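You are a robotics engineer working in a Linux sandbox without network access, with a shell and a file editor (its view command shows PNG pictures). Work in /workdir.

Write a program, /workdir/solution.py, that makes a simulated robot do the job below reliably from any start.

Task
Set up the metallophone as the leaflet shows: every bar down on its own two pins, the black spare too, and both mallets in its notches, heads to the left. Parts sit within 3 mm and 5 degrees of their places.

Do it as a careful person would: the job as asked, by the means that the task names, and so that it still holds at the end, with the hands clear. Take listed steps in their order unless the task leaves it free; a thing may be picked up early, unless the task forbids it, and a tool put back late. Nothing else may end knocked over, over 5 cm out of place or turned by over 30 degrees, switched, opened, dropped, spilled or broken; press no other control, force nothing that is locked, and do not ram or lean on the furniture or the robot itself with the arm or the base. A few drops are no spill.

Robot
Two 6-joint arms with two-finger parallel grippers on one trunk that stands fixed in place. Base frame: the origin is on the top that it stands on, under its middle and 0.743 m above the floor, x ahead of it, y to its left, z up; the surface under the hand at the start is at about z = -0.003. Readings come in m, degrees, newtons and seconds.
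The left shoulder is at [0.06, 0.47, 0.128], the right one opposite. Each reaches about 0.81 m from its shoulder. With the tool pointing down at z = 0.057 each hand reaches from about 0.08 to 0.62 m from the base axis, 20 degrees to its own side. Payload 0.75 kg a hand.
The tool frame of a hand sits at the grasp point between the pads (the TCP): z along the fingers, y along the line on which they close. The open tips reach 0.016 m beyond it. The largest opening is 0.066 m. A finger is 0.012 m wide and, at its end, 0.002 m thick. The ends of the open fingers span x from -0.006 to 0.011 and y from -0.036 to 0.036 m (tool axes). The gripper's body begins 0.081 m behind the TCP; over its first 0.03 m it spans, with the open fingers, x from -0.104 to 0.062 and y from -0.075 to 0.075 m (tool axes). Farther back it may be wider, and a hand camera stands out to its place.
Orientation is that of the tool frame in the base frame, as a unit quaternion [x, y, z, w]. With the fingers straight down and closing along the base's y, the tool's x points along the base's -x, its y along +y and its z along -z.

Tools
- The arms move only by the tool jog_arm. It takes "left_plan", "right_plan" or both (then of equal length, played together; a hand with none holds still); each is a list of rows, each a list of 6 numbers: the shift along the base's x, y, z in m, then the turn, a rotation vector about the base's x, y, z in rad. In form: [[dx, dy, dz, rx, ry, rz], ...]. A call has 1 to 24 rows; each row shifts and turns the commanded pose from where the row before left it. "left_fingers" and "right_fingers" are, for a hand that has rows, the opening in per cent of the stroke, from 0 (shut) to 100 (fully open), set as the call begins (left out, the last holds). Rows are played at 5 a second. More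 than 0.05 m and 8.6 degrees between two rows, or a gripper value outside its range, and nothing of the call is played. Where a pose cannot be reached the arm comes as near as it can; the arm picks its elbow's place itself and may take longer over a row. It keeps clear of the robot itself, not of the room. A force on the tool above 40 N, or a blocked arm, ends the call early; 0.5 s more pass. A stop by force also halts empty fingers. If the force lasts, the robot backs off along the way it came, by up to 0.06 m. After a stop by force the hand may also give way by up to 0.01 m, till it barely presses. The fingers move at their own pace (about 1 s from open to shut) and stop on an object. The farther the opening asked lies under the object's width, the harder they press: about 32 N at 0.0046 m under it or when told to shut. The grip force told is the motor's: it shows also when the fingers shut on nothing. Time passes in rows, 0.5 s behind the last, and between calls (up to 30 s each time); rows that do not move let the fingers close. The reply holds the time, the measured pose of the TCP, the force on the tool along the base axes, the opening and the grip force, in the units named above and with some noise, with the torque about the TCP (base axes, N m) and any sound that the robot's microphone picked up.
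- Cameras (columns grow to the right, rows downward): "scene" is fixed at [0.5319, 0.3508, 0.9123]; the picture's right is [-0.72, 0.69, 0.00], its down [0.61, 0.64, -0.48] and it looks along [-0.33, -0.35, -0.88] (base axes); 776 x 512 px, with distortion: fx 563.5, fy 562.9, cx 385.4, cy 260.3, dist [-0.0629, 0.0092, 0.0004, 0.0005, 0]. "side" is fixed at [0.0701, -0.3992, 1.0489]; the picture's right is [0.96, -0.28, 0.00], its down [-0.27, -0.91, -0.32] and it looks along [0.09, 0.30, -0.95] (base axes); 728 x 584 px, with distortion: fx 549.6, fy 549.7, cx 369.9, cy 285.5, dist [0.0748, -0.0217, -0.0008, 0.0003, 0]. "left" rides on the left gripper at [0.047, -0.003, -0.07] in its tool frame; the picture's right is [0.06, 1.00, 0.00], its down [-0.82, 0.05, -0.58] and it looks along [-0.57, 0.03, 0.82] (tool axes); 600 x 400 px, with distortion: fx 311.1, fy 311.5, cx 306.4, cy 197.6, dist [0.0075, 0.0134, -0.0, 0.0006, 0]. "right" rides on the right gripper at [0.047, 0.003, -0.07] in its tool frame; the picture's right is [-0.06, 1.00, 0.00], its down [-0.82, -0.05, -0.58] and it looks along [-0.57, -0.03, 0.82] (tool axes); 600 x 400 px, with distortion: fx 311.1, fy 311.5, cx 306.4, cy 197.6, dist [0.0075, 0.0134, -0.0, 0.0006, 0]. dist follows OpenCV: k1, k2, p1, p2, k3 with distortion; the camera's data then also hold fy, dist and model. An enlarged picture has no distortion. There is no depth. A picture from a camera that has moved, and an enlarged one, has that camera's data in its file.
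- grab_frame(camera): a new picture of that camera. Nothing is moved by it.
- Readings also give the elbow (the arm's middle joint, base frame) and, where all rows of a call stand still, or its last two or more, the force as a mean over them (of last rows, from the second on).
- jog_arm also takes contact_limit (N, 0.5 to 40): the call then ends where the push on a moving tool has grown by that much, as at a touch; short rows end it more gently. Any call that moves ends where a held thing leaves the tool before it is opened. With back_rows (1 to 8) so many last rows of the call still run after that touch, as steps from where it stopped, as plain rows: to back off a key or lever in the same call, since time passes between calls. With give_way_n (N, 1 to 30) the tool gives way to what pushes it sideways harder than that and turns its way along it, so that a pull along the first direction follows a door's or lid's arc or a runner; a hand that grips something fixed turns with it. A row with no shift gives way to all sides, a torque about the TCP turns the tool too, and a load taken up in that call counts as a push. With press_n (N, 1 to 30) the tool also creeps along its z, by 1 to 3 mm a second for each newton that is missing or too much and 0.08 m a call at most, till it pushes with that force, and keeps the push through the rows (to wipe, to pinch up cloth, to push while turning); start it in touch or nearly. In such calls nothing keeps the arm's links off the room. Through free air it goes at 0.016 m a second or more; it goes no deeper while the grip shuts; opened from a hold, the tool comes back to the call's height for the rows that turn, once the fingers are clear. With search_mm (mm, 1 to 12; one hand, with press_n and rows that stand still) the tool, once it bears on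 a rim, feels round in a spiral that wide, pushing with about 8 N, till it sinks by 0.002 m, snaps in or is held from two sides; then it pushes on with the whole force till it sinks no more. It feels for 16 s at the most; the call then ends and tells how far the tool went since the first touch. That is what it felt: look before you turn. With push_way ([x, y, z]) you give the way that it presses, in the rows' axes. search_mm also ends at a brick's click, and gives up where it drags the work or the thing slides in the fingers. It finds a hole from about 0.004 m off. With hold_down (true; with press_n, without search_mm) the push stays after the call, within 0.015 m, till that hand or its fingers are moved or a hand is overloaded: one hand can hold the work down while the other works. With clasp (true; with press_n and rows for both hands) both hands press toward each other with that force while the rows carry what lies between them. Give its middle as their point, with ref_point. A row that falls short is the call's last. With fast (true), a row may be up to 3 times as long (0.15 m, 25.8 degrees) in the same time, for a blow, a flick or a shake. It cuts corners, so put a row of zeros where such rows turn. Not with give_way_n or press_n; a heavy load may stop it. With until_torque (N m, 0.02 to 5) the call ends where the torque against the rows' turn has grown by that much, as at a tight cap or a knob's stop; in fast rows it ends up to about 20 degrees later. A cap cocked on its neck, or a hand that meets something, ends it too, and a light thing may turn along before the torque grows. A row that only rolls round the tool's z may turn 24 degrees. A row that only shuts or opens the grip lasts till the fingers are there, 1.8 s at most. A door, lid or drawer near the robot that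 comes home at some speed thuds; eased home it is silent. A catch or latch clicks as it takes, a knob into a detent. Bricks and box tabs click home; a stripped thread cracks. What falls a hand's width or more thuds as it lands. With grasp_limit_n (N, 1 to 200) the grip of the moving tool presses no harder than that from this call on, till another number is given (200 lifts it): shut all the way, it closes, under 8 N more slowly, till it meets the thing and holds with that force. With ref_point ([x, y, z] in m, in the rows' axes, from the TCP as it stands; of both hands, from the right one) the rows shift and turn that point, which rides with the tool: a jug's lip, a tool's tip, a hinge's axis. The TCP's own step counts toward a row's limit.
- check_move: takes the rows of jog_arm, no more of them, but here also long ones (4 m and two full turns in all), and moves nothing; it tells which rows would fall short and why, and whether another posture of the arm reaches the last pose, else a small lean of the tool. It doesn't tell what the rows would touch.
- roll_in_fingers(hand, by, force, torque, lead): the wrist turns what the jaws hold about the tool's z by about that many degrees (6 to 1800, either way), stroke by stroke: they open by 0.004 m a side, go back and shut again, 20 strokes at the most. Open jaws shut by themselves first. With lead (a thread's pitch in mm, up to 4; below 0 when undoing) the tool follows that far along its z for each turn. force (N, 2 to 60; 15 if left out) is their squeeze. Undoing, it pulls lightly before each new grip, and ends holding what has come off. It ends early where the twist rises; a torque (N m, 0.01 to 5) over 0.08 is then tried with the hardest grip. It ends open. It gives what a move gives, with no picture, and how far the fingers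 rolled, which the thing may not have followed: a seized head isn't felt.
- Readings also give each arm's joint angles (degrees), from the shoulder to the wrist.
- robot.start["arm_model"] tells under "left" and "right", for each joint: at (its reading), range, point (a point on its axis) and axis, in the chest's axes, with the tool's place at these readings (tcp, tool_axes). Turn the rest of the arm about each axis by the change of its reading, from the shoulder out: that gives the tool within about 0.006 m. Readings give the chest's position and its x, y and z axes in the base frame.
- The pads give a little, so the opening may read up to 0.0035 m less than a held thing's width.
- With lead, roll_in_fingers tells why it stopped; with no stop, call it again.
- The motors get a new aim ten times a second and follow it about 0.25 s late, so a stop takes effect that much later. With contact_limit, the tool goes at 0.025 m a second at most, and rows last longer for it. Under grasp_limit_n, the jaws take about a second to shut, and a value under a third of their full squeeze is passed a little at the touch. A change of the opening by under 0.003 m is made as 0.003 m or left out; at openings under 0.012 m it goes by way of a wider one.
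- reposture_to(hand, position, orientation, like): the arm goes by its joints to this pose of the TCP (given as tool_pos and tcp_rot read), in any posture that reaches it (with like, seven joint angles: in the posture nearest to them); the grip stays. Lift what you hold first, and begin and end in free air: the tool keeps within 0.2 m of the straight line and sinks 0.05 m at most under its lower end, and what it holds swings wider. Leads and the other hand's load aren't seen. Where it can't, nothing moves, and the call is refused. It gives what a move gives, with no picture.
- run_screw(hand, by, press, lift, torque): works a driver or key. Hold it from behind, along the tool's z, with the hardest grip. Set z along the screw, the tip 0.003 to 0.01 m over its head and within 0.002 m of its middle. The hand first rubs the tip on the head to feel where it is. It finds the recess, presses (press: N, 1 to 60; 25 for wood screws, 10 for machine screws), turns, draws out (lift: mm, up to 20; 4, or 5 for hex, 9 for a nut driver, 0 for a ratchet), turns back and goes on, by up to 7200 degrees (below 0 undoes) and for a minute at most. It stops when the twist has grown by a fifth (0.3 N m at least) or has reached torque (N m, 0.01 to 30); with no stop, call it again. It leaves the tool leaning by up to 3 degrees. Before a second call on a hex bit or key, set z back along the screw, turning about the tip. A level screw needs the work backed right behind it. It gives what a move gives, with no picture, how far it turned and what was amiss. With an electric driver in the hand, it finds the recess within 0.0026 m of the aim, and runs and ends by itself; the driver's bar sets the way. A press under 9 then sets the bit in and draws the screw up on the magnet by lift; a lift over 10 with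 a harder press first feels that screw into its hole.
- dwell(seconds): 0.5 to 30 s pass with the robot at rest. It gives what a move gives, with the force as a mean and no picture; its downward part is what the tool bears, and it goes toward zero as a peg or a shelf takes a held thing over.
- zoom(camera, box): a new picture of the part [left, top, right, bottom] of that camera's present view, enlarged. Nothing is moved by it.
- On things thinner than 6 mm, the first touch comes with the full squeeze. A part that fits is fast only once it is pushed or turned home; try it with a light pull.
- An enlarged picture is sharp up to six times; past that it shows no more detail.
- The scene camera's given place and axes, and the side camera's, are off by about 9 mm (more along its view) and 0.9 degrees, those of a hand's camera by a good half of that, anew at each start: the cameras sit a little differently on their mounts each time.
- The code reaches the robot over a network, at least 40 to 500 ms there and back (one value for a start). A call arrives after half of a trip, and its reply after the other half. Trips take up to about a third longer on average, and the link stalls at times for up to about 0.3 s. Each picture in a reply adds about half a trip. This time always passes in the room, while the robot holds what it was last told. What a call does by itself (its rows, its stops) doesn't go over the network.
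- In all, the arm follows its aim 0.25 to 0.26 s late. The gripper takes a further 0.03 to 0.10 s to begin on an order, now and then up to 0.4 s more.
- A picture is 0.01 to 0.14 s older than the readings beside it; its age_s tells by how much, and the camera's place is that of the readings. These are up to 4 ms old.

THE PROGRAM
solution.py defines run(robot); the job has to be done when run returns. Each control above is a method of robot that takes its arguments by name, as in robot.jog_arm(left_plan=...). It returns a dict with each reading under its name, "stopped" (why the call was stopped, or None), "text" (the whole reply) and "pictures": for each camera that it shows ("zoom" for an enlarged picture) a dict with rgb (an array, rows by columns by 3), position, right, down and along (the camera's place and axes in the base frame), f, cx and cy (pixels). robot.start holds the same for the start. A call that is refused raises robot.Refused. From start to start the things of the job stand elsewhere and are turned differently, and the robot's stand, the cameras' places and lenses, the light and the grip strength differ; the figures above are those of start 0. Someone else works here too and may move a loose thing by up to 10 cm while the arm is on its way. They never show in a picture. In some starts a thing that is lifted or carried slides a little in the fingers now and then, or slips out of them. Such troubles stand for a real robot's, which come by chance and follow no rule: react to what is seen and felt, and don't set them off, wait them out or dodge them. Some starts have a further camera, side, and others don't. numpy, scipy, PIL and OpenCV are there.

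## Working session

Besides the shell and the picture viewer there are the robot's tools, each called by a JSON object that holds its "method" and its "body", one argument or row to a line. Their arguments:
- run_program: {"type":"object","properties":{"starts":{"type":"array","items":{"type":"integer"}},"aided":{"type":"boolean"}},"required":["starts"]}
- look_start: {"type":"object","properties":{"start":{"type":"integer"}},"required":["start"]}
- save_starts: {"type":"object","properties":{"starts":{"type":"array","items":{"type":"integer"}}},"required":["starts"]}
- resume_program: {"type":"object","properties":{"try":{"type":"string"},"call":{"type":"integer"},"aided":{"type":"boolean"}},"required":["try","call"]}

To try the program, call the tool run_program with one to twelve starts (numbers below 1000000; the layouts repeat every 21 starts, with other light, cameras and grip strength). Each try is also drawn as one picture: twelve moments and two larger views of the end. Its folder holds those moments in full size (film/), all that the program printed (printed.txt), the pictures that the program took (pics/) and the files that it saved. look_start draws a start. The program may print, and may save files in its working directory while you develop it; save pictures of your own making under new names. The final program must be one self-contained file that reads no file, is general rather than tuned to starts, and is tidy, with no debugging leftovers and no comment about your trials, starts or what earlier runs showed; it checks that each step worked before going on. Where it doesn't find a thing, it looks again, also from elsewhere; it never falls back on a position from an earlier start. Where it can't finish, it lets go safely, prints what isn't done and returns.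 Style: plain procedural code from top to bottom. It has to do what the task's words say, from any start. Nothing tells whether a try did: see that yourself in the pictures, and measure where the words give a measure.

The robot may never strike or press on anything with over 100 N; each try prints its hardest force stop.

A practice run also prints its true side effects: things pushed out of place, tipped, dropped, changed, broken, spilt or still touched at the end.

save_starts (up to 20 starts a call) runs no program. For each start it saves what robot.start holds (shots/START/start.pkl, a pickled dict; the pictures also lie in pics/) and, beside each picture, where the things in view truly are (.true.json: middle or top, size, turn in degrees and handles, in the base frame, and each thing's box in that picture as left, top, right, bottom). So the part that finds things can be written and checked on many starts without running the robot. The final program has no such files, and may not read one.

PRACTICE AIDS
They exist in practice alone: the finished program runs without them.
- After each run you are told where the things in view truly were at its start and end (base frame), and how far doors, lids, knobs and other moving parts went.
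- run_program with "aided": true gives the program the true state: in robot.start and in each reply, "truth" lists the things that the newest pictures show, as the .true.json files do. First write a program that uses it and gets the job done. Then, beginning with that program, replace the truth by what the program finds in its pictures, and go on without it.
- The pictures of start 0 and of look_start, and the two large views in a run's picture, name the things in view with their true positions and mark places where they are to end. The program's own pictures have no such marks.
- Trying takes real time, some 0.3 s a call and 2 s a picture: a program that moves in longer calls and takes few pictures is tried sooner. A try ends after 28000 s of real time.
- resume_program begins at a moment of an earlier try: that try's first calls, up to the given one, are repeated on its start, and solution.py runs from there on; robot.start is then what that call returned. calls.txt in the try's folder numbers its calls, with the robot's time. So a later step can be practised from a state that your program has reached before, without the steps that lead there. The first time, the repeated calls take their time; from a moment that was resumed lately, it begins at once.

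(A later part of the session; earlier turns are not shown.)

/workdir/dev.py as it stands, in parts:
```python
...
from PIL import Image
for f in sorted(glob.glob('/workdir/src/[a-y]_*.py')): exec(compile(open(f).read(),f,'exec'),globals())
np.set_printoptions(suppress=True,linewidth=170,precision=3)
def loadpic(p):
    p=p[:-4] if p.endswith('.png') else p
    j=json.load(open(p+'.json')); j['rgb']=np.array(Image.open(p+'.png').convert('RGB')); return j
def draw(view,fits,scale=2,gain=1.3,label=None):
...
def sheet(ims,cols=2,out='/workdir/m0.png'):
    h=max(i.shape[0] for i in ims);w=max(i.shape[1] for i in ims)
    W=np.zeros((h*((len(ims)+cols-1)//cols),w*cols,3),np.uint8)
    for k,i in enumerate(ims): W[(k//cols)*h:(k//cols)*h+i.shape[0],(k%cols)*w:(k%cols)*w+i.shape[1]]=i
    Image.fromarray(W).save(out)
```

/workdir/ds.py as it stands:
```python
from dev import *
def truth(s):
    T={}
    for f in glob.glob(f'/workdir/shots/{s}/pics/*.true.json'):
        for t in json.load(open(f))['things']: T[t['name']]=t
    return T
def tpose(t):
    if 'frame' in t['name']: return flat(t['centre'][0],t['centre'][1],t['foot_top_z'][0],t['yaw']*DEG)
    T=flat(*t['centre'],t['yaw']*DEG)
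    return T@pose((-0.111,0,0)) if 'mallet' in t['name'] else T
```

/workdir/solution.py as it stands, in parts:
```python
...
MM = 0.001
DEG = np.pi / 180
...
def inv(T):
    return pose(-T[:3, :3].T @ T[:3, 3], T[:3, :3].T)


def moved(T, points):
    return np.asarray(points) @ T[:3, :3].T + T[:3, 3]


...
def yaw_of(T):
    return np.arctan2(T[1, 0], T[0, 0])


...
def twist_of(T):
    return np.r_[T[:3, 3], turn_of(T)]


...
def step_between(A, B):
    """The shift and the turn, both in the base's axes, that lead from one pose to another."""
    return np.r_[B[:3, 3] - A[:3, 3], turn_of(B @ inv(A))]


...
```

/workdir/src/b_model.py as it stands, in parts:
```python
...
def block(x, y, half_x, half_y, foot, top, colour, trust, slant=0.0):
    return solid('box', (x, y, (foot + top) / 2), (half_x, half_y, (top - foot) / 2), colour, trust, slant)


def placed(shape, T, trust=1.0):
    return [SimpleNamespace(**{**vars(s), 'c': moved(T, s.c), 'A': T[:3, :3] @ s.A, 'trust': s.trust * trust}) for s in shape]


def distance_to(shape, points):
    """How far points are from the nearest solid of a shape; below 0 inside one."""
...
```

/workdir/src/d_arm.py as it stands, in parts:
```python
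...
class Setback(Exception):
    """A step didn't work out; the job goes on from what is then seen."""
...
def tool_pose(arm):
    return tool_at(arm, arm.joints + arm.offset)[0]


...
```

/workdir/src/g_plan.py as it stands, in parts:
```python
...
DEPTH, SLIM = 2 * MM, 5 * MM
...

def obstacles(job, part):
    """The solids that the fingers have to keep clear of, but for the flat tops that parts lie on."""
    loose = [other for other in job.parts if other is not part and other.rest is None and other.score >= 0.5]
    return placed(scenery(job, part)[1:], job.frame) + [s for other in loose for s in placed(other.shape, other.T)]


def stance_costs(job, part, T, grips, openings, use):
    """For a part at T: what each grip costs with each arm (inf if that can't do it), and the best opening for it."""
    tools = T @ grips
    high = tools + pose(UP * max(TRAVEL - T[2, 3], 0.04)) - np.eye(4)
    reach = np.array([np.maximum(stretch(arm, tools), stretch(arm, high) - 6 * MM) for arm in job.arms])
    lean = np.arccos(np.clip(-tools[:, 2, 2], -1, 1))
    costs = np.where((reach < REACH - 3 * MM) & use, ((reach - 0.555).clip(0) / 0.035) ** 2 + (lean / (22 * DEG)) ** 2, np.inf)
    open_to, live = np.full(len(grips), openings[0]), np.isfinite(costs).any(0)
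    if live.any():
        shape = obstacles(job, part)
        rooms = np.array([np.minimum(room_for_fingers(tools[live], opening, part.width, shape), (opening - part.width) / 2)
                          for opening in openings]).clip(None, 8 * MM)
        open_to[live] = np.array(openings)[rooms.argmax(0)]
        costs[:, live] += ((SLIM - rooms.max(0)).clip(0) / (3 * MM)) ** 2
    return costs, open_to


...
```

```bash
cd /workdir && python3 - <<'E'
p='src/g_plan.py'; s=open(p).read()
s=s.replace('''def obstacles(job, part):''','''def room_for_hand(job, tools):
    """For each tool pose, how near the gripper's body comes to the frame, the racks and the robot's own post."""
    bulk = placed([block(0, 20, 185, 95, 0, FELT + PIN_HEIGHT, 'wood', 0)], job.frame)
    bulk += [block(0, 0, 900, 900, 0, 28, 'wood', 0), block(0, 0, 45, 45, 0, 100, 'black', 0), block(-20, 0, 35, 20, 0, 400, 'black', 0)]
    body = np.array(list(product((-104, -50, 0, 62), (-75, 0, 75), (-81,)))) * MM
    return distance_to(bulk, np.einsum('nij,pj->npi', tools[:, :3, :3], body) + tools[:, None, :3, 3]).min(1)


def obstacles(job, part):''')
s=s.replace('''        costs[:, live] += ((SLIM - rooms.max(0)).clip(0) / (3 * MM)) ** 2
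''','''        costs[:, live] += ((SLIM - rooms.max(0)).clip(0) / (3 * MM)) ** 2
        costs[:, live] += ((0.015 - room_for_hand(job, tools[live])).clip(0) / 0.007) ** 2
''')
open(p,'w').write(s)
E
(python3 t18.py 0 11 > /tmp/a.txt &  python3 t18.py 11 21 > /tmp/b.txt; wait); cat /tmp/a.txt /tmp/b.txt
```

```text
0 20s L6/0,0>R2/0,0 L2/0,0 R5/10,10 L3/0,0 R3/0,0 L4/10,10 R3/0,0 L7/30,30 R3/0,0 L8/0,0>R3/0,0 R3/0,0 R3/0,0 L8/10,10>R3/0,0 R3/0,0 R2/12,0 R1/0,0
1 19s L1/0,0 L7/0,0>R3/0,0 R4/0,0 L8/0,0>R4/0,0 R3/0,0 L4/0,0 R3/0,0 L3/0,0 R3/0,0 L3/0,0 R4/10,10 R5/10,10 L3/0,0 R8/0,0>L3/0,0 R2/12,0 R2/12,0
2 16s L3/20,20 L2/0,0 R8/0,0>L4/0,0 L3/0,0 R8/30,30 L3/0,0 R4/10,10 L3/0,0 R3/0,0 L3/0,0 R3/0,0 R3/0,0 L7/0,0>R3/0,0 R3/0,0 L2/0,12 L2/0,12
3 20s L1/0,0 L7/0,0>R2/0,0 R4/0,0 L6/20,20 R3/0,0 L3/0,0 R3/0,0 L3/0,0 R3/0,0 L3/0,0 R5/10,10 R8/0,0>L3/0,0 L3/0,0 R8/0,0>L3/0,0 L2/0,0 L2/0,0
4 23s L1/0,0 L7/10,10>R2/0,0 R4/0,0 L9/10,10>R3/0,0 R3/0,0 L9/10,10>R3/0,0 R3/0,0 L8/10,10>R3/0,0 R3/0,0 L3/0,0 R3/0,0 R3/0,0 L3/0,0 R4/10,10 R3/24,0 R2/16,16
5 20s L6/0,0>R1/0,0 L2/0,0 R4/0,0 L3/0,0 R3/0,0 L4/10,10 R3/0,0 L8/30,30 R3/0,0 L8/10,10>R3/0,0 R3/0,0 R3/0,0 L8/10,10>R3/0,0 R3/0,0 R1/0,0 R1/0,0
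6 16s L6/30,30 L2/0,0 R4/0,0 L3/0,0 R3/0,0 L3/0,0 R3/0,0 L3/0,0 R3/0,0 L8/0,0>R4/0,0 R3/0,0 R3/0,0 L7/0,0>R3/0,0 R3/0,0 R1/0,0 R2/0,12
7 15s L5/30,30 L2/0,0 R4/10,10 L3/0,0 R3/0,0 L3/0,0 R3/0,0 L4/0,0 R3/0,0 L8/0,0>R3/0,0 R3/0,0 R3/0,0 L8/0,0>R3/0,0 R3/0,0 L2/10,16 R3/16,10
8 15s L4/20,20 L2/0,0 R8/0,0>L4/0,0 L3/0,0 R8/0,0>L3/0,0 L3/0,0 R8/30,30 L3/0,0 R4/0,0 L3/0,0 R3/0,0 R3/0,0 L7/30,30 R3/0,0 L2/12,0 L2/0,0
9 8s L1/0,0 L3/0,0 R4/0,0 L3/0,0 R3/0,0 L3/0,0 R3/0,0 L3/0,0 R4/10,10 L3/0,0 R4/10,10 R5/20,20 L3/0,0 R8/0,0>L3/0,0 L2/16,10 L2/10,10
10 23s L4/20,20 L2/0,0 R8/0,0>L4/0,0 L3/0,0 R8/0,0>L3/0,0 L3/0,0 R4/10,10 L3/0,0 R3/0,0 L4/0,0 R3/0,0 R9/8,8>R3/0,0 L7/0,0>R3/0,0 R3/0,0 L1/0,0 L2/0,12
11 24s L6/0,0>R1/0,0 L2/0,0 R8/0,0>L4/0,0 L3/0,0 R8/30,30 L3/0,0 R3/0,0 L4/10,10 R3/0,0 L5/20,20 R3/0,0 R9/8,8>R3/0,0 L7/0,0>R3/0,0 R3/0,0 L3/24,0 L2/16,10
12 8s L5/20,20 L2/0,0 R5/10,10 L3/0,0 R3/0,0 L3/0,0 R3/0,0 L3/0,0 R3/0,0 L8/30,30 R3/0,0 R3/0,0 L7/0,0>R3/0,0 R3/0,0 R2/12,0 R2/0,12
13 15s L8/30,30 L2/0,0 R6/20,20 L3/0,0 R4/10,10 L3/0,0 R3/0,0 L3/0,0 R3/0,0 L7/0,0>R3/0,0 R3/0,0 R3/0,0 L7/0,0>R3/0,0 R3/0,0 R2/16,10 R2/10,10
14 27s L6/10,10>R1/0,0 L2/0,0 R4/0,0 L3/0,0 R3/0,0 L3/0,0 R3/0,0 L8/10,10>R3/0,0 R3/0,0 L8/10,10>R3/0,0 R3/0,0 R3/0,0 L8/10,10>R3/0,0 R3/0,0 R2/12,0 R1/0,0
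15 21s L1/0,0 L7/0,0>R2/0,0 R4/0,0 L8/0,0>R3/0,0 R3/0,0 L8/0,0>R3/0,0 R3/0,0 L4/0,0 R3/0,0 L3/0,0 R3/0,0 R9/8,8>R3/0,0 L3/0,0 R5/10,10 R2/12,0 R2/12,0
16 20s L1/0,0 L2/0,0 R8/0,0>L4/0,0 L3/0,0 R8/0,0>L3/0,0 L5/20,20 R8/0,0>L3/0,0 L3/0,0 R4/10,10 L3/0,0 R3/0,0 R3/0,0 L3/0,0 R3/0,0 L2/0,12 L2/0,12
17 15s L2/10,10 L2/0,0 R8/0,0>L4/0,0 L3/0,0 R8/0,0>L3/0,0 L3/0,0 R8/30,30 L3/0,0 R3/0,0 L3/0,0 R3/0,0 R3/0,0 L4/10,10 R3/0,0 L1/0,0 L2/0,12
18 15s L5/30,30 L2/0,0 R8/0,0>L4/0,0 L3/0,0 R4/10,10 L3/0,0 R3/0,0 L3/0,0 R3/0,0 L4/10,10 R3/0,0 R8/30,30 L7/0,0>R3/0,0 R3/0,0 L2/10,10 R2/12,0
19 22s L6/0,0>R1/0,0 L2/0,0 R4/0,0 L3/0,0 R3/0,0 L3/0,0 R3/0,0 L4/10,10 R3/0,0 L7/0,0>R3/0,0 R3/0,0 R3/0,0 L8/0,0>R3/0,0 R3/0,0 R1/0,0 R1/0,0
20 9s L5/20,20 L2/0,0 R6/20,20 L3/0,0 R3/0,0 L3/0,0 R3/0,0 L3/0,0 R3/0,0 L6/20,20 R3/0,0 R3/0,0 L7/0,0>R3/0,0 R3/0,0 L3/0,24 L3/0,0
```

```bash
cd /workdir && cat > src/z_debug.py <<'E'


# ---- development hooks
import pickle, time as _time, traceback, inspect as _unused
E
cat > src/z_debug.py <<'E'


# ---- development hooks
import pickle, sys, traceback, time as _time
np.set_printoptions(suppress=True, linewidth=200, precision=1)
DBG = SimpleNamespace(trace=None, fits=[], moves=[], pics=0, calls=0, t=0.0, job=None, depth=0, truth=[], t0=_time.time())
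def tr(*a):
    print('%4d %6.1f' % (DBG.calls, DBG.t), ' ' * DBG.depth, *a, file=DBG.trace, flush=True)
class Spy:
    def __init__(self, robot): self.r = robot; self.start = robot.start; self.Refused = robot.Refused
    def __getattr__(self, name):
        def call(**kw):
            out = getattr(self.r, name)(**kw); DBG.calls += 1; DBG.t = out.get('time', DBG.t)
            for p in out.get('pictures', {}).values(): DBG.pics += 1; p['n'] = DBG.calls
            if name == 'jog_arm':
                DBG.moves.append((DBG.calls, kw, {k: v for k, v in out.items() if k not in ('pictures', 'text', 'truth')}))
                if out['stopped'] or 'out of reach' in out['text']: tr('!!', out['stopped'], out['text'][:300].replace('\n', ' | '))
                extra = [k for k in out if 'sound' in k or 'heard' in k]
                if extra: tr('SOUND', [(k, out[k]) for k in extra])
            if 'truth' in out: DBG.truth.append((DBG.calls, out['truth']))
            return out
        return call
_view_of = view_of
def view_of(p):
    v = _view_of(p); v.n = p.get('n', 0); return v
_fit_pose = fit_pose
def fit_pose(view, T0, shape, cov, others=(), ground='table', search=True):
    f = _fit_pose(view, T0, shape, cov, others, ground, search)
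    what = 'fingers' if shape[0].kind == 'line' else 'frame' if len(shape) > 9 else shape[0].colour
    slim = lambda S: [(s.kind, s.c.astype(np.float32), s.A.astype(np.float32), s.colour, s.trust, s.taper) for s in S]
    DBG.fits.append(dict(n=view.n, what=what, T0=T0, T=f.T.copy(), cov=cov, shape=slim(shape), others=slim(others), ground=ground, VT=view.T.copy(),
                         hidden=cv2.imencode('.png', view.hidden)[1], support=f.support, count=f.count, off=f.off, caller=sys._getframe(2).f_code.co_name))
    d = twist_of(inv(T0) @ f.T)
    tr('fit#%d %s sup %.2f n %d off %.1f' % (len(DBG.fits) - 1, what, f.support, f.count, f.off), d[:3] / MM, d[3:] / DEG)
    return f
def _wrap(name, after=None, before=None):
    inner = globals()[name]
    def outer(*a, **k):
        if before is not False: tr(name, *([before(*a, **k)] if before else []))
        DBG.depth += before is not False
        try: out = inner(*a, **k)
        finally: DBG.depth -= before is not False
        if after: after(out, *a, **k)
        return out
    globals()[name] = outer
def _res(tag):
    def after(out, arm, T, *a, **k):
        d = step_between(T, tool_pose(arm)); tr(tag, arm.name[0], T[:3, 3] / MM, 'left', d[:3] / MM, d[3:] / DEG, 'w %.1f' % (arm.width / MM))
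    return after
_wrap('go', _res('go'), False); _wrap('travel', _res('travel'), False)
_wrap('misfit', lambda o, *a: tr('misfit %.2f' % (o[0] / MM), o[1] / MM), False)
_wrap('plan_move', lambda m, job, part: tr('plan', m.arm.name, 'cost %.1f way %d place %.0f open %.0f lean %.0f' % (m.cost, m.way, m.place / MM, m.opening / MM, np.degrees(np.arccos(min(1, -m.grip[2, 2])))), 'seat' if m.seating else 'RELAY'), False)
_wrap('spot', lambda o, job, view, area, part, h: tr('spot h %.0f' % (h / MM), ' '.join('%s:%.2f' % (t.name[0] + '-' + t.name.split()[1], s) for t, T, s in o)), False)
_wrap('calibrate', lambda o, job, arm: tr('mount', twist_of(arm.mount @ inv(arm.told_mount))[:3] / MM, 'offset', arm.offset / DEG))
_wrap('inspect', lambda o, job, part, m: tr('at', part.T[:3, 3] / MM, 'yaw %.1f tilt %.1f' % (yaw_of(part.T) / DEG, np.degrees(np.arcsin(part.T[2, 1]))), 'SEATED' if part.rest is not None else ''))
_wrap('sight_load', lambda o, job, arm, *a: tr('grip', moved(inv(arm.grip), TIP) / MM, 'w %.1f' % (arm.width / MM)), False)
for _n in ('take', 'carry_over', 'seat_load', 'lay_down', 'let_go', 'empty_hand', 'locate_frame', 'search'): _wrap(_n)
_wrap('advance', None, lambda job, part: setattr(DBG, 'job', job) or '======== ' + part.name)
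_Setback_init = Setback.__init__
Setback.__init__ = lambda self, *a: (tr('SETBACK', *a), _Setback_init(self, *a))[1]
ONLY = None
_set_up = set_up
def set_up(job, part):
    if ONLY is None or job.parts.index(part) in ONLY: _set_up(job, part)
_run = run
def run(robot):
    DBG.trace = open('trace.txt', 'w')
    try: _run(Spy(robot))
    except Exception: traceback.print_exc(file=sys.stdout); raise
    finally:
        print('calls', DBG.calls, 'pics', DBG.pics, 'robot time %.0f real %.0f' % (DBG.t, _time.time() - DBG.t0))
        job = DBG.job
        state = job and dict(frame=job.frame, mounts=[a.mount for a in job.arms], offsets=[a.offset for a in job.arms], rest=[p.rest for p in job.parts])
        pickle.dump(dict(fits=DBG.fits, moves=DBG.moves, state=state, truth=DBG.truth), open('log.pkl', 'wb'))
E
cat > build.py <<'E'
import glob,sys
s=''.join(open(f).read() for f in sorted(glob.glob('/workdir/src/[a-y]_*.py')))
if len(sys.argv)>1 and sys.argv[1]=='debug':
    d=open('/workdir/src/z_debug.py').read()
    if len(sys.argv)>2: d=d.replace('ONLY = None','ONLY = '+sys.argv[2])
    s+=d
compile(s,'solution.py','exec'); open('/workdir/solution.py','w').write(s); print(len(s.splitlines()),'lines')
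E
python3 build.py debug '[0,1,2,14]'
```

```text
1463 lines
```

{"method": "run_program", "body": {
  "starts": [12]
}}

```text
start 12: the program ran to its end; ended at 897 s after 405 calls; force stops 0; side effects: bar spare is still touched; picture: runs/013_start12/film.png
truly, at the start (base frame, m): metallophone frame middle [0.21, -0.036, 0.028], turned -80.0 degrees; long red bar middle [0.181, 0.29, 0.017], turned 19.0 degrees; long orange bar middle [0.308, -0.353, 0.017], turned -5.0 degrees; long yellow bar middle [0.308, 0.334, 0.017], turned 19.0 degrees; long green bar middle [0.487, -0.369, 0.017], turned -5.0 degrees; long teal bar middle [0.096, 0.261, 0.017], turned 19.0 degrees; long blue bar middle [0.398, -0.361, 0.017], turned -5.0 degrees; long purple bar middle [0.351, 0.349, 0.017], turned 19.0 degrees; short red bar middle [0.443, -0.365, 0.017], turned -5.0 degrees; short orange bar middle [0.223, 0.305, 0.017], turned 19.0 degrees; short yellow bar middle [0.263, -0.349, 0.017], turned -5.0 degrees; short green bar middle [0.532, -0.373, 0.017], turned -5.0 degrees; short teal bar middle [0.138, 0.275, 0.017], turned 19.0 degrees; short blue bar middle [0.353, -0.357, 0.017], turned -5.0 degrees; spare black bar middle [0.266, 0.32, 0.017], turned 19.0 degrees; ball mallet middle [0.369, -0.028, 0.02], turned -80.0 degrees
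truly, at the end (base frame, m): metallophone frame middle [0.21, -0.036, 0.028], turned -80.0 degrees; long red bar middle [0.181, 0.29, 0.017], turned 19.0 degrees; long orange bar middle [0.308, -0.353, 0.017], turned -5.0 degrees; long yellow bar middle [0.308, 0.334, 0.017], turned 19.0 degrees; long green bar middle [0.487, -0.369, 0.017], turned -5.0 degrees; long teal bar middle [0.096, 0.261, 0.017], turned 19.0 degrees; long blue bar middle [0.398, -0.361, 0.017], turned -5.0 degrees; long purple bar middle [0.351, 0.349, 0.017], turned 19.0 degrees; short red bar middle [0.443, -0.365, 0.017], turned -5.0 degrees; short orange bar middle [0.223, 0.305, 0.017], turned 19.0 degrees; short yellow bar middle [0.263, -0.349, 0.017], turned -5.0 degrees; short green bar middle [0.532, -0.373, 0.017], turned -5.0 degrees; short teal bar middle [0.138, 0.275, 0.017], turned 19.0 degrees; short blue bar middle [0.353, -0.357, 0.017], turned -5.0 degrees; spare black bar middle [0.34, 0.454, 0.252], turned -88.0 degrees; ball mallet middle [0.369, -0.028, 0.02], turned -80.0 degrees
Trying again: the frame is not where it was
Trying again: the frame is not where it was
Trying again: the frame is not where it was
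Trying again: the frame is not where it was
Trying again: the frame is not where it was
Trying again: the frame is not where it was
Trying again: the frame is not where it was
Trying again: the frame is not where it was
Trying again: the frame is not where it was
Trying again: the frame is not where it was
Trying again: the frame is not where it was
Trying again: the frame is not where it was
Trying again: the frame is not where it was
Trying again: the frame is not where it was
Trying again: the frame is not where it was
Trying again: the frame is not where it was
Trying again: the frame is not where it was
Trying again: the frame is not where it was
Trying again: the frame is not where it was
Trying again: the frame is not where it was
Trying again: the frame is not where it was
Trying again: the frame is not where it was
Trying again: the spare black bar is not seen in the fingers
Trying again: the spare black bar is not seen in the fingers
Trying again: the spare black bar is not seen in the fingers
Trying again: the spare black bar is not seen in the fingers
Trying again: the spare black bar is not seen in the fingers
Trying again: the spare black bar is not seen in the fingers
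Trying again: the spare black bar is not seen in the fingers
Trying again: the spare black bar is not seen in the fingers
Trying again: the spare black bar is not seen in the fingers
Trying again: the spare black bar is not seen in the fingers
Trying again: the spare black bar is not seen in the fingers
Trying again: the spare black bar is not seen in the fingers
Trying again: the spare black bar is not seen in the fingers
Trying again: the spare black bar is not seen in the fingers
Trying again: the spare black bar is not seen in the fingers
Trying again: the spare black bar is not seen in the fingers
Trying again: the spare black bar is not seen in the fingers
Trying again: the spare black bar is not seen in the fingers
Not done: spare black bar, long red bar, long orange bar, long yellow bar, long green bar, long teal bar, long blue bar, long purple bar, short red bar, short orange bar, short yellow bar, short green bar, short teal bar, short blue bar, first mallet, second mallet
calls 405 pics 162 robot time 897 real 898
```

```bash
cd /workdir && ls runs/013_start12 runs/013_start12/pics | head -30; head -90 runs/013_start12/trace.txt
```

```text
runs/013_start12:
calls.txt
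film
film.png
log.pkl
pics
printed.txt
solution.py
trace.txt

runs/013_start12/pics:
000_left.json
000_left.png
000_right.json
000_right.png
000_scene.json
000_scene.png
000_side.json
000_side.png
004_side.json
004_side.png
007_left.json
007_left.png
009_left.json
009_left.png
012_left.json
012_left.png
014_left.json
014_left.png
020_right.json
   0    0.0  spot h 14 s-blue:1.02 l-green:0.98 s-green:0.97 l-blue:0.96 l-red:0.94 s-red:0.92 l-yellow:0.92 l-purple:0.91 l-teal:0.89 s-teal:0.85 s-orange:0.83 s-black:0.81 s-yellow:0.67 l-orange:0.67
   0    0.0  spot h 14 l-yellow:0.98 s-green:0.98 s-blue:0.94 l-green:0.93 l-purple:0.93 s-black:0.92 l-red:0.91 l-teal:0.91 l-orange:0.88 s-red:0.87 s-teal:0.87 s-orange:0.87 l-blue:0.86 s-yellow:0.82
   0    0.0  advance ======== spare black bar
   0    0.0   locate_frame
   1    4.5    travel l [310.2 469.9 220. ] left [-1.9  0.3  0.6] [-0.5  0.2 -0.3] w 65.9
   2    8.8    travel r [ 310.2 -470.1  220. ] left [-2.7 -1.3  9.4] [ 1.1 -0.2 -0.1] w 65.9
   3    8.8    fit#0 frame sup 0.88 n 247 off 1.1 [-2.6  0.6  0. ] [-0.2 -1.  -1. ]
   3    8.8    fit#1 frame sup 0.38 n 106 off 0.6 [-2.8 -0.5  0.2] [-0.2 -0.2 -0.5]
   3    8.8    fit#2 frame sup 0.34 n 97 off 0.8 [-5.3  0.6  0.6] [-0.2  0.5 -0.5]
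   3    8.8    fit#3 frame sup 0.42 n 118 off 1.1 [ 2.7 -1.2 -0.6] [ 0.5  0.6 -0.9]
   3    8.8   calibrate
   4   15.8    travel l [186.6  81.  200. ] left [-0.1  1.6 -0.3] [-0.2  0.1  1.1] w 65.9
   5   15.8    fit#4 fingers sup 1.00 n 105 off 2.6 [-7.3 -1.  11.1] [0.5 0.2 0. ]
   5   15.8    fit#5 frame sup 0.89 n 437 off 2.1 [ 19.4 -20.5  10.7] [-2.9 -2.3 -0.5]
   6   18.9    travel l [237.8  79.5 170. ] left [-2.8  3.4 -0.6] [-0.  -0.3 -0.2] w 65.9
   7   18.9    fit#6 fingers sup 0.89 n 93 off 2.5 [-7.3 -1.  11.3] [ 0.4  0.2 -0. ]
   7   18.9    fit#7 frame sup 0.89 n 396 off 0.5 [-1.7  1.   0.4] [-0.  0.  0.]
   8   22.0    travel l [198.9  43.  150. ] left [ 3.6  0.3 -1.4] [ 0.3 -0.   0.1] w 65.9
   9   22.0    fit#8 fingers sup 1.00 n 105 off 2.6 [-7.3 -1.  11.2] [0.5 0.2 0. ]
   9   22.0    fit#9 frame sup 0.92 n 478 off 0.3 [ 1.2 -0.3  0.6] [-0. -0. -0.]
  10   25.0    travel l [205.1  23.9 130. ] left [ 0.7 -0.4  1. ] [-0.  -0.3 -0. ] w 65.9
  11   25.0    fit#10 fingers sup 0.97 n 102 off 2.5 [-7.3 -1.  11.1] [ 0.4  0.2 -0. ]
  11   25.0    fit#11 frame sup 0.89 n 473 off 0.2 [ 0.5  0.3 -0.1] [-0.1 -0.1  0. ]
  11   25.0   mount [  0.9   0.1 -13.3] offset [ 0.2 -0.5  1.7 -3.4  0.8  1. ]
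  11   25.0   calibrate
  13   31.2    travel l [310.2 469.9 220. ] left [-7.5 -5.3  3.8] [ 0.1 -0.5 -0.2] w 65.9
  14   36.1    travel r [ 170.8 -150.7  200. ] left [-0.8 -3.5 -2.3] [-0.1  0.1 -0.5] w 65.9
  15   36.1    fit#12 fingers sup 0.95 n 115 off 1.9 [ 2.5 -4.4  2.1] [-0.3  0.3 -0. ]
  15   36.1    fit#13 frame sup 0.96 n 470 off 1.1 [-3.1 -7.9  2. ] [-1.7  2.  -0.8]
  16   39.4    travel r [ 223.3 -151.4  170. ] left [0.9 1.7 2.6] [ 0.1 -0.   0.1] w 65.9
  17   39.4    fit#14 fingers sup 0.97 n 117 off 1.9 [ 2.5 -4.5  2.1] [-0.3  0.3 -0. ]
  17   39.4    fit#15 frame sup 0.94 n 409 off 0.4 [-0.2 -0.6 -1.5] [ 0.1 -0.1  0.1]
  18   42.6    travel r [ 177.  -110.6  150. ] left [-0.2 -2.  -1.3] [-0.3  0.6 -0.3] w 65.9
  19   42.6    fit#16 fingers sup 0.90 n 109 off 1.9 [ 2.5 -4.4  2.2] [-0.3  0.3 -0. ]
  19   42.6    fit#17 frame sup 0.91 n 500 off 0.2 [-0.5 -0.6 -0.5] [ 0. -0.  0.]
  20   45.5    travel r [190.5 -94.  130. ] left [-0.9 -0.7 -3. ] [-0.2  0.3  0.4] w 65.9
  21   45.5    fit#18 fingers sup 0.89 n 108 off 1.8 [ 2.5 -4.4  2.2] [-0.3  0.3  0. ]
  21   45.5    fit#19 frame sup 0.90 n 506 off 0.1 [-0.1 -0.1 -0.6] [-0.1  0.   0. ]
  21   45.5   mount [ 5.   2.6 -0.5] offset [ 0.8  1.3 -1.9 -2.4  1.6  0.4]
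  21   45.5   plan left cost 4.1 way -1 place -18 open 40 lean 20 seat
  21   45.5   inspect
  22   50.6    travel r [ 310.2 -470.1  220. ] left [-2.9  5.2  2.1] [-0.2 -0.6 -0.3] w 65.9
  24   58.1    travel l [279.8 277.7 103.9] left [-2.3  6.9  3.5] [ 2.4  1.1 -0.2] w 65.9
  25   58.1    misfit 505.63 [-11.1 -11.1]
  25   58.1    spot h 14 s-black:0.86 l-yellow:0.83 s-orange:0.82 s-teal:0.53 l-red:0.43 l-purple:0.43
  25   58.1    fit#20 black sup 0.66 n 67 off 1.3 [0.5 0.3 0.4] [-1.7 -0.2 -1.9]
  25   58.1    fit#21 yellow sup 0.81 n 86 off 0.8 [ 0.8 -1.1  1.6] [-0.7 -0.2  0.8]
  25   58.1    fit#22 orange sup 0.71 n 68 off 1.3 [ 1.8 -2.2  1.3] [-0.9  0.4 -0.8]
  25   58.1    misfit 535.71 [ -9.8 -11.6]
  25   58.1   at [259.3 336.2  14.4] yaw 18.2 tilt -1.7 
  25   58.1   plan left cost 3.7 way -1 place -18 open 40 lean 20 seat
  25   58.1   take
  26   61.3    travel l [265.3 318.  104. ] left [ 1.7 -4.5  1.5] [-0.5  0.1  0.1] w 65.9
  27   64.3    go l [265.3 318.   45.6] left [-0.2  1.2  2.8] [-0.3 -0.1 -0.1] w 40.0
  28   64.3    fit#23 black sup 0.74 n 97 off 1.8 [-2.9  2.   1.1] [ 0.1 -0.3 -0.2]
  29   67.5    go l [261.9 319.   27.6] left [ 0.7  1.3 -0.9] [-0.5 -0.2  0.3] w 40.0
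  31   71.1    go l [262.3 320.6  47.5] left [-2.   1.  -1.7] [0.8 0.2 0.5] w 18.9
  32   73.0    go l [260.2 321.6 103.9] left [-0.4 -0.8 -1.1] [-0.3  0.5 -0.4] w 18.9
  32   73.0   carry_over
  35   83.8    !! None time: 83.8 | left_tool_pos: [0.3253, -0.1112, 0.1012] | left_tcp_rot: [0.609, 0.777, -0.131, 0.093] | left_force: [-2.8, 5.5, 0.0] | left_torque: [0.0, -0.08, 0.07] | left_gripper_width: 0.0189 | left_grip_force: 32.7 | left_joint angles: [62.6, 61.4, 0.0, 15.0, 9.2, 87.6, -12.7] | left_elbow: [0.1941, 0.2109, 0.22
  35   83.8    travel l [ 326.6 -111.9  103.9] left [ 3.9 10.  -9.8] [4.1 3.8 5.4] w 18.9
  36   83.8    fit#24 black sup 0.94 n 135 off 4.1 [ 0.9 -2.1 -3.8] [-5.9 -0.7 -0.4]
  36   83.8    grip [ -0.9 -12.6  -3.8] w 18.9
  36   83.8    fit#25 frame sup 0.94 n 138 off 2.5 [5.4 3.5 3.6] [-0.2  0.2  0. ]
  36   83.8   seat_load
  37   87.1    go l [ 328.3 -114.4   56.8] left [-0.2 -1.2 -3.6] [ 0.  -0.2 -0.3] w 18.9
  38   87.1    fit#26 black sup 0.87 n 124 off 0.2 [0. 0. 0.] [ 0.1 -0.3 -0. ]
  38   87.1    grip [ -1.  -12.7  -3.8] w 18.9
  38   87.1    fit#27 frame sup 0.50 n 39 off 3.4 [ 5.2 -4.2  1.7] [-0.2 -0.3 -0.1]
  38   87.1    SETBACK the frame is not where it was
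  38   87.1  advance ======== spare black bar
  38   87.1   locate_frame
  39   87.1    fit#28 frame sup 0.87 n 244 off 1.3 [-2.6  0.5  1.2] [ 0.2 -1.2 -1. ]
  39   87.1    fit#29 frame sup 0.47 n 131 off 1.0 [ 0.6 -1.2  1.4] [-0.4  0.8 -0.8]
  39   87.1    fit#30 frame sup 0.40 n 112 off 1.1 [ 5.9 -0.3  0.1] [ 0.5  0.4 -0.8]
  39   87.1    fit#31 frame sup 0.34 n 96 off 0.7 [-4.9  0.8  0.2] [-0.   0.2 -0.5]
  39   87.1   calibrate
  40   91.4    go l [ 328.2 -116.   103.5] left [ 1.4 -2.7 18. ] [-1.5 -0.7  0.2] w 18.9
  42   97.9    travel l [310.2 469.9 220. ] left [-6.8  0.7 12.3] [ 0.6 -1.7  0.2] w 18.9
  43  102.7    travel r [ 170.8 -150.8  200. ] left [ 1.  -1.8 -0.3] [ 0.4 -0.1 -0.1] w 65.9
  44  102.7    fit#32 fingers sup 0.95 n 114 off 1.9 [ 2.5 -4.4  2.1] [-0.4  0.3 -0. ]
  44  102.7    fit#33 frame sup 0.94 n 451 off 0.3 [1.  0.9 2.4] [-0.1  0.1 -0. ]
  45  106.0    travel r [ 223.3 -151.5  170. ] left [ 0.3 -2.1 -1.5] [-0.1  0.2  0.5] w 65.9
  46  106.0    fit#34 fingers sup 0.92 n 111 off 1.9 [ 2.5 -4.4  2.1] [-0.3  0.3 -0. ]
  46  106.0    fit#35 frame sup 0.91 n 405 off 0.3 [-0.2 -0.2 -1.2] [ 0.1 -0.1  0.1]
  47  109.2    travel r [ 177.  -110.7  150. ] left [1.3 0.4 3.1] [-0.1  0.4 -0.1] w 65.9
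  48  109.2    fit#36 fingers sup 0.89 n 108 off 1.8 [ 2.5 -4.4  2.2] [-0.3  0.3  0. ]
  48  109.2    fit#37 frame sup 0.90 n 498 off 0.3 [-0.4 -0.9 -0.7] [ 0.   0.1 -0.1]
  49  112.2    travel r [190.4 -94.1 130. ] left [-1.3 -2.7 -0.6] [-0.   0.1  0.4] w 65.9
  50  112.2    fit#38 fingers sup 0.90 n 108 off 1.9 [ 2.5 -4.4  2.2] [-0.4  0.3  0. ]
```

```bash
cd /workdir && cat > vw.py <<'E'
from dev import *
def load(run):
    d=glob.glob(f'/workdir/runs/{int(run):03d}_*')[0]
    L=pickle.load(open(d+'/log.pkl','rb')); L['dir']=d
    L['pics']={}
    calls=open(d+'/calls.txt').read().splitlines(); L['calls']=calls
    files=sorted(f for f in glob.glob(d+'/pics/*.png') if not os.path.basename(f).startswith('000_'))
    files.sort(key=lambda f:int(os.path.basename(f).split('_')[0]))
    jogs={m[0] for m in L['moves']}; last=max([f['n'] for f in L['fits']]+list(jogs))
    ns=[n for n in range(1,last+1) if n not in jogs]
    L['pics']=dict(zip(ns,files)); L['nfiles']=(len(ns),len(files))
    return L
def fat(S): return [SimpleNamespace(kind=k,c=c.astype(float),A=A.astype(float),colour=col,trust=t,taper=tp) for k,c,A,col,t,tp in S]
def view_for(L,f):
    v=view_of(loadpic(L['pics'][f['n']])); v.hidden=cv2.imdecode(f['hidden'],0); v.T=f['VT']; return v
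def refit(L,k,**kw):
    f=L['fits'][k]; v=view_for(L,f)
    return v,fit_pose(v,kw.get('T0',f['T0']),fat(f['shape']),kw.get('cov',f['cov']),fat(f['others']),kw.get('ground',f['ground']),kw.get('search',True))
def logged(L,k,T=None):
    f=L['fits'][k]; v=view_for(L,f)
    return v,fit_pose(v,f['T'] if T is None else T,fat(f['shape']),np.eye(6)*1e-14,fat(f['others']),f['ground'],False)
if __name__=='__main__':
    L=load(sys.argv[1]); cols=int(sys.argv[2]); sc=float(sys.argv[3]); ims=[]
    for a in sys.argv[4:]:
        if a[0]=='p':
            v=view_of(loadpic(L['pics'][int(a[1:])])); ims.append(draw(v,[],sc,1.3,a)); continue
        R=[logged(L,int(k)) for k in a.split('+')]
        ims.append(draw(R[0][0],[r[1] for r in R],sc,1.3,' '.join('#%s %s %.2f'%(k,L['fits'][int(k)]['what'],L['fits'][int(k)]['support']) for k in a.split('+'))))
    sheet(ims,cols); print(L['nfiles'])
E
head -12 runs/013_start12/calls.txt; python3 vw.py 13 2 1.5 20+21+22 23 24+25 26+27
```

```text
1 4.5 s jog_arm
2 8.8 s jog_arm
3 9.1 s grab_frame
4 15.8 s jog_arm
5 16.2 s grab_frame
6 18.9 s jog_arm
7 19.2 s grab_frame
8 22.0 s jog_arm
9 22.3 s grab_frame
10 25.0 s jog_arm
11 25.3 s grab_frame
12 28.6 s jog_arm
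(162, 162)
```

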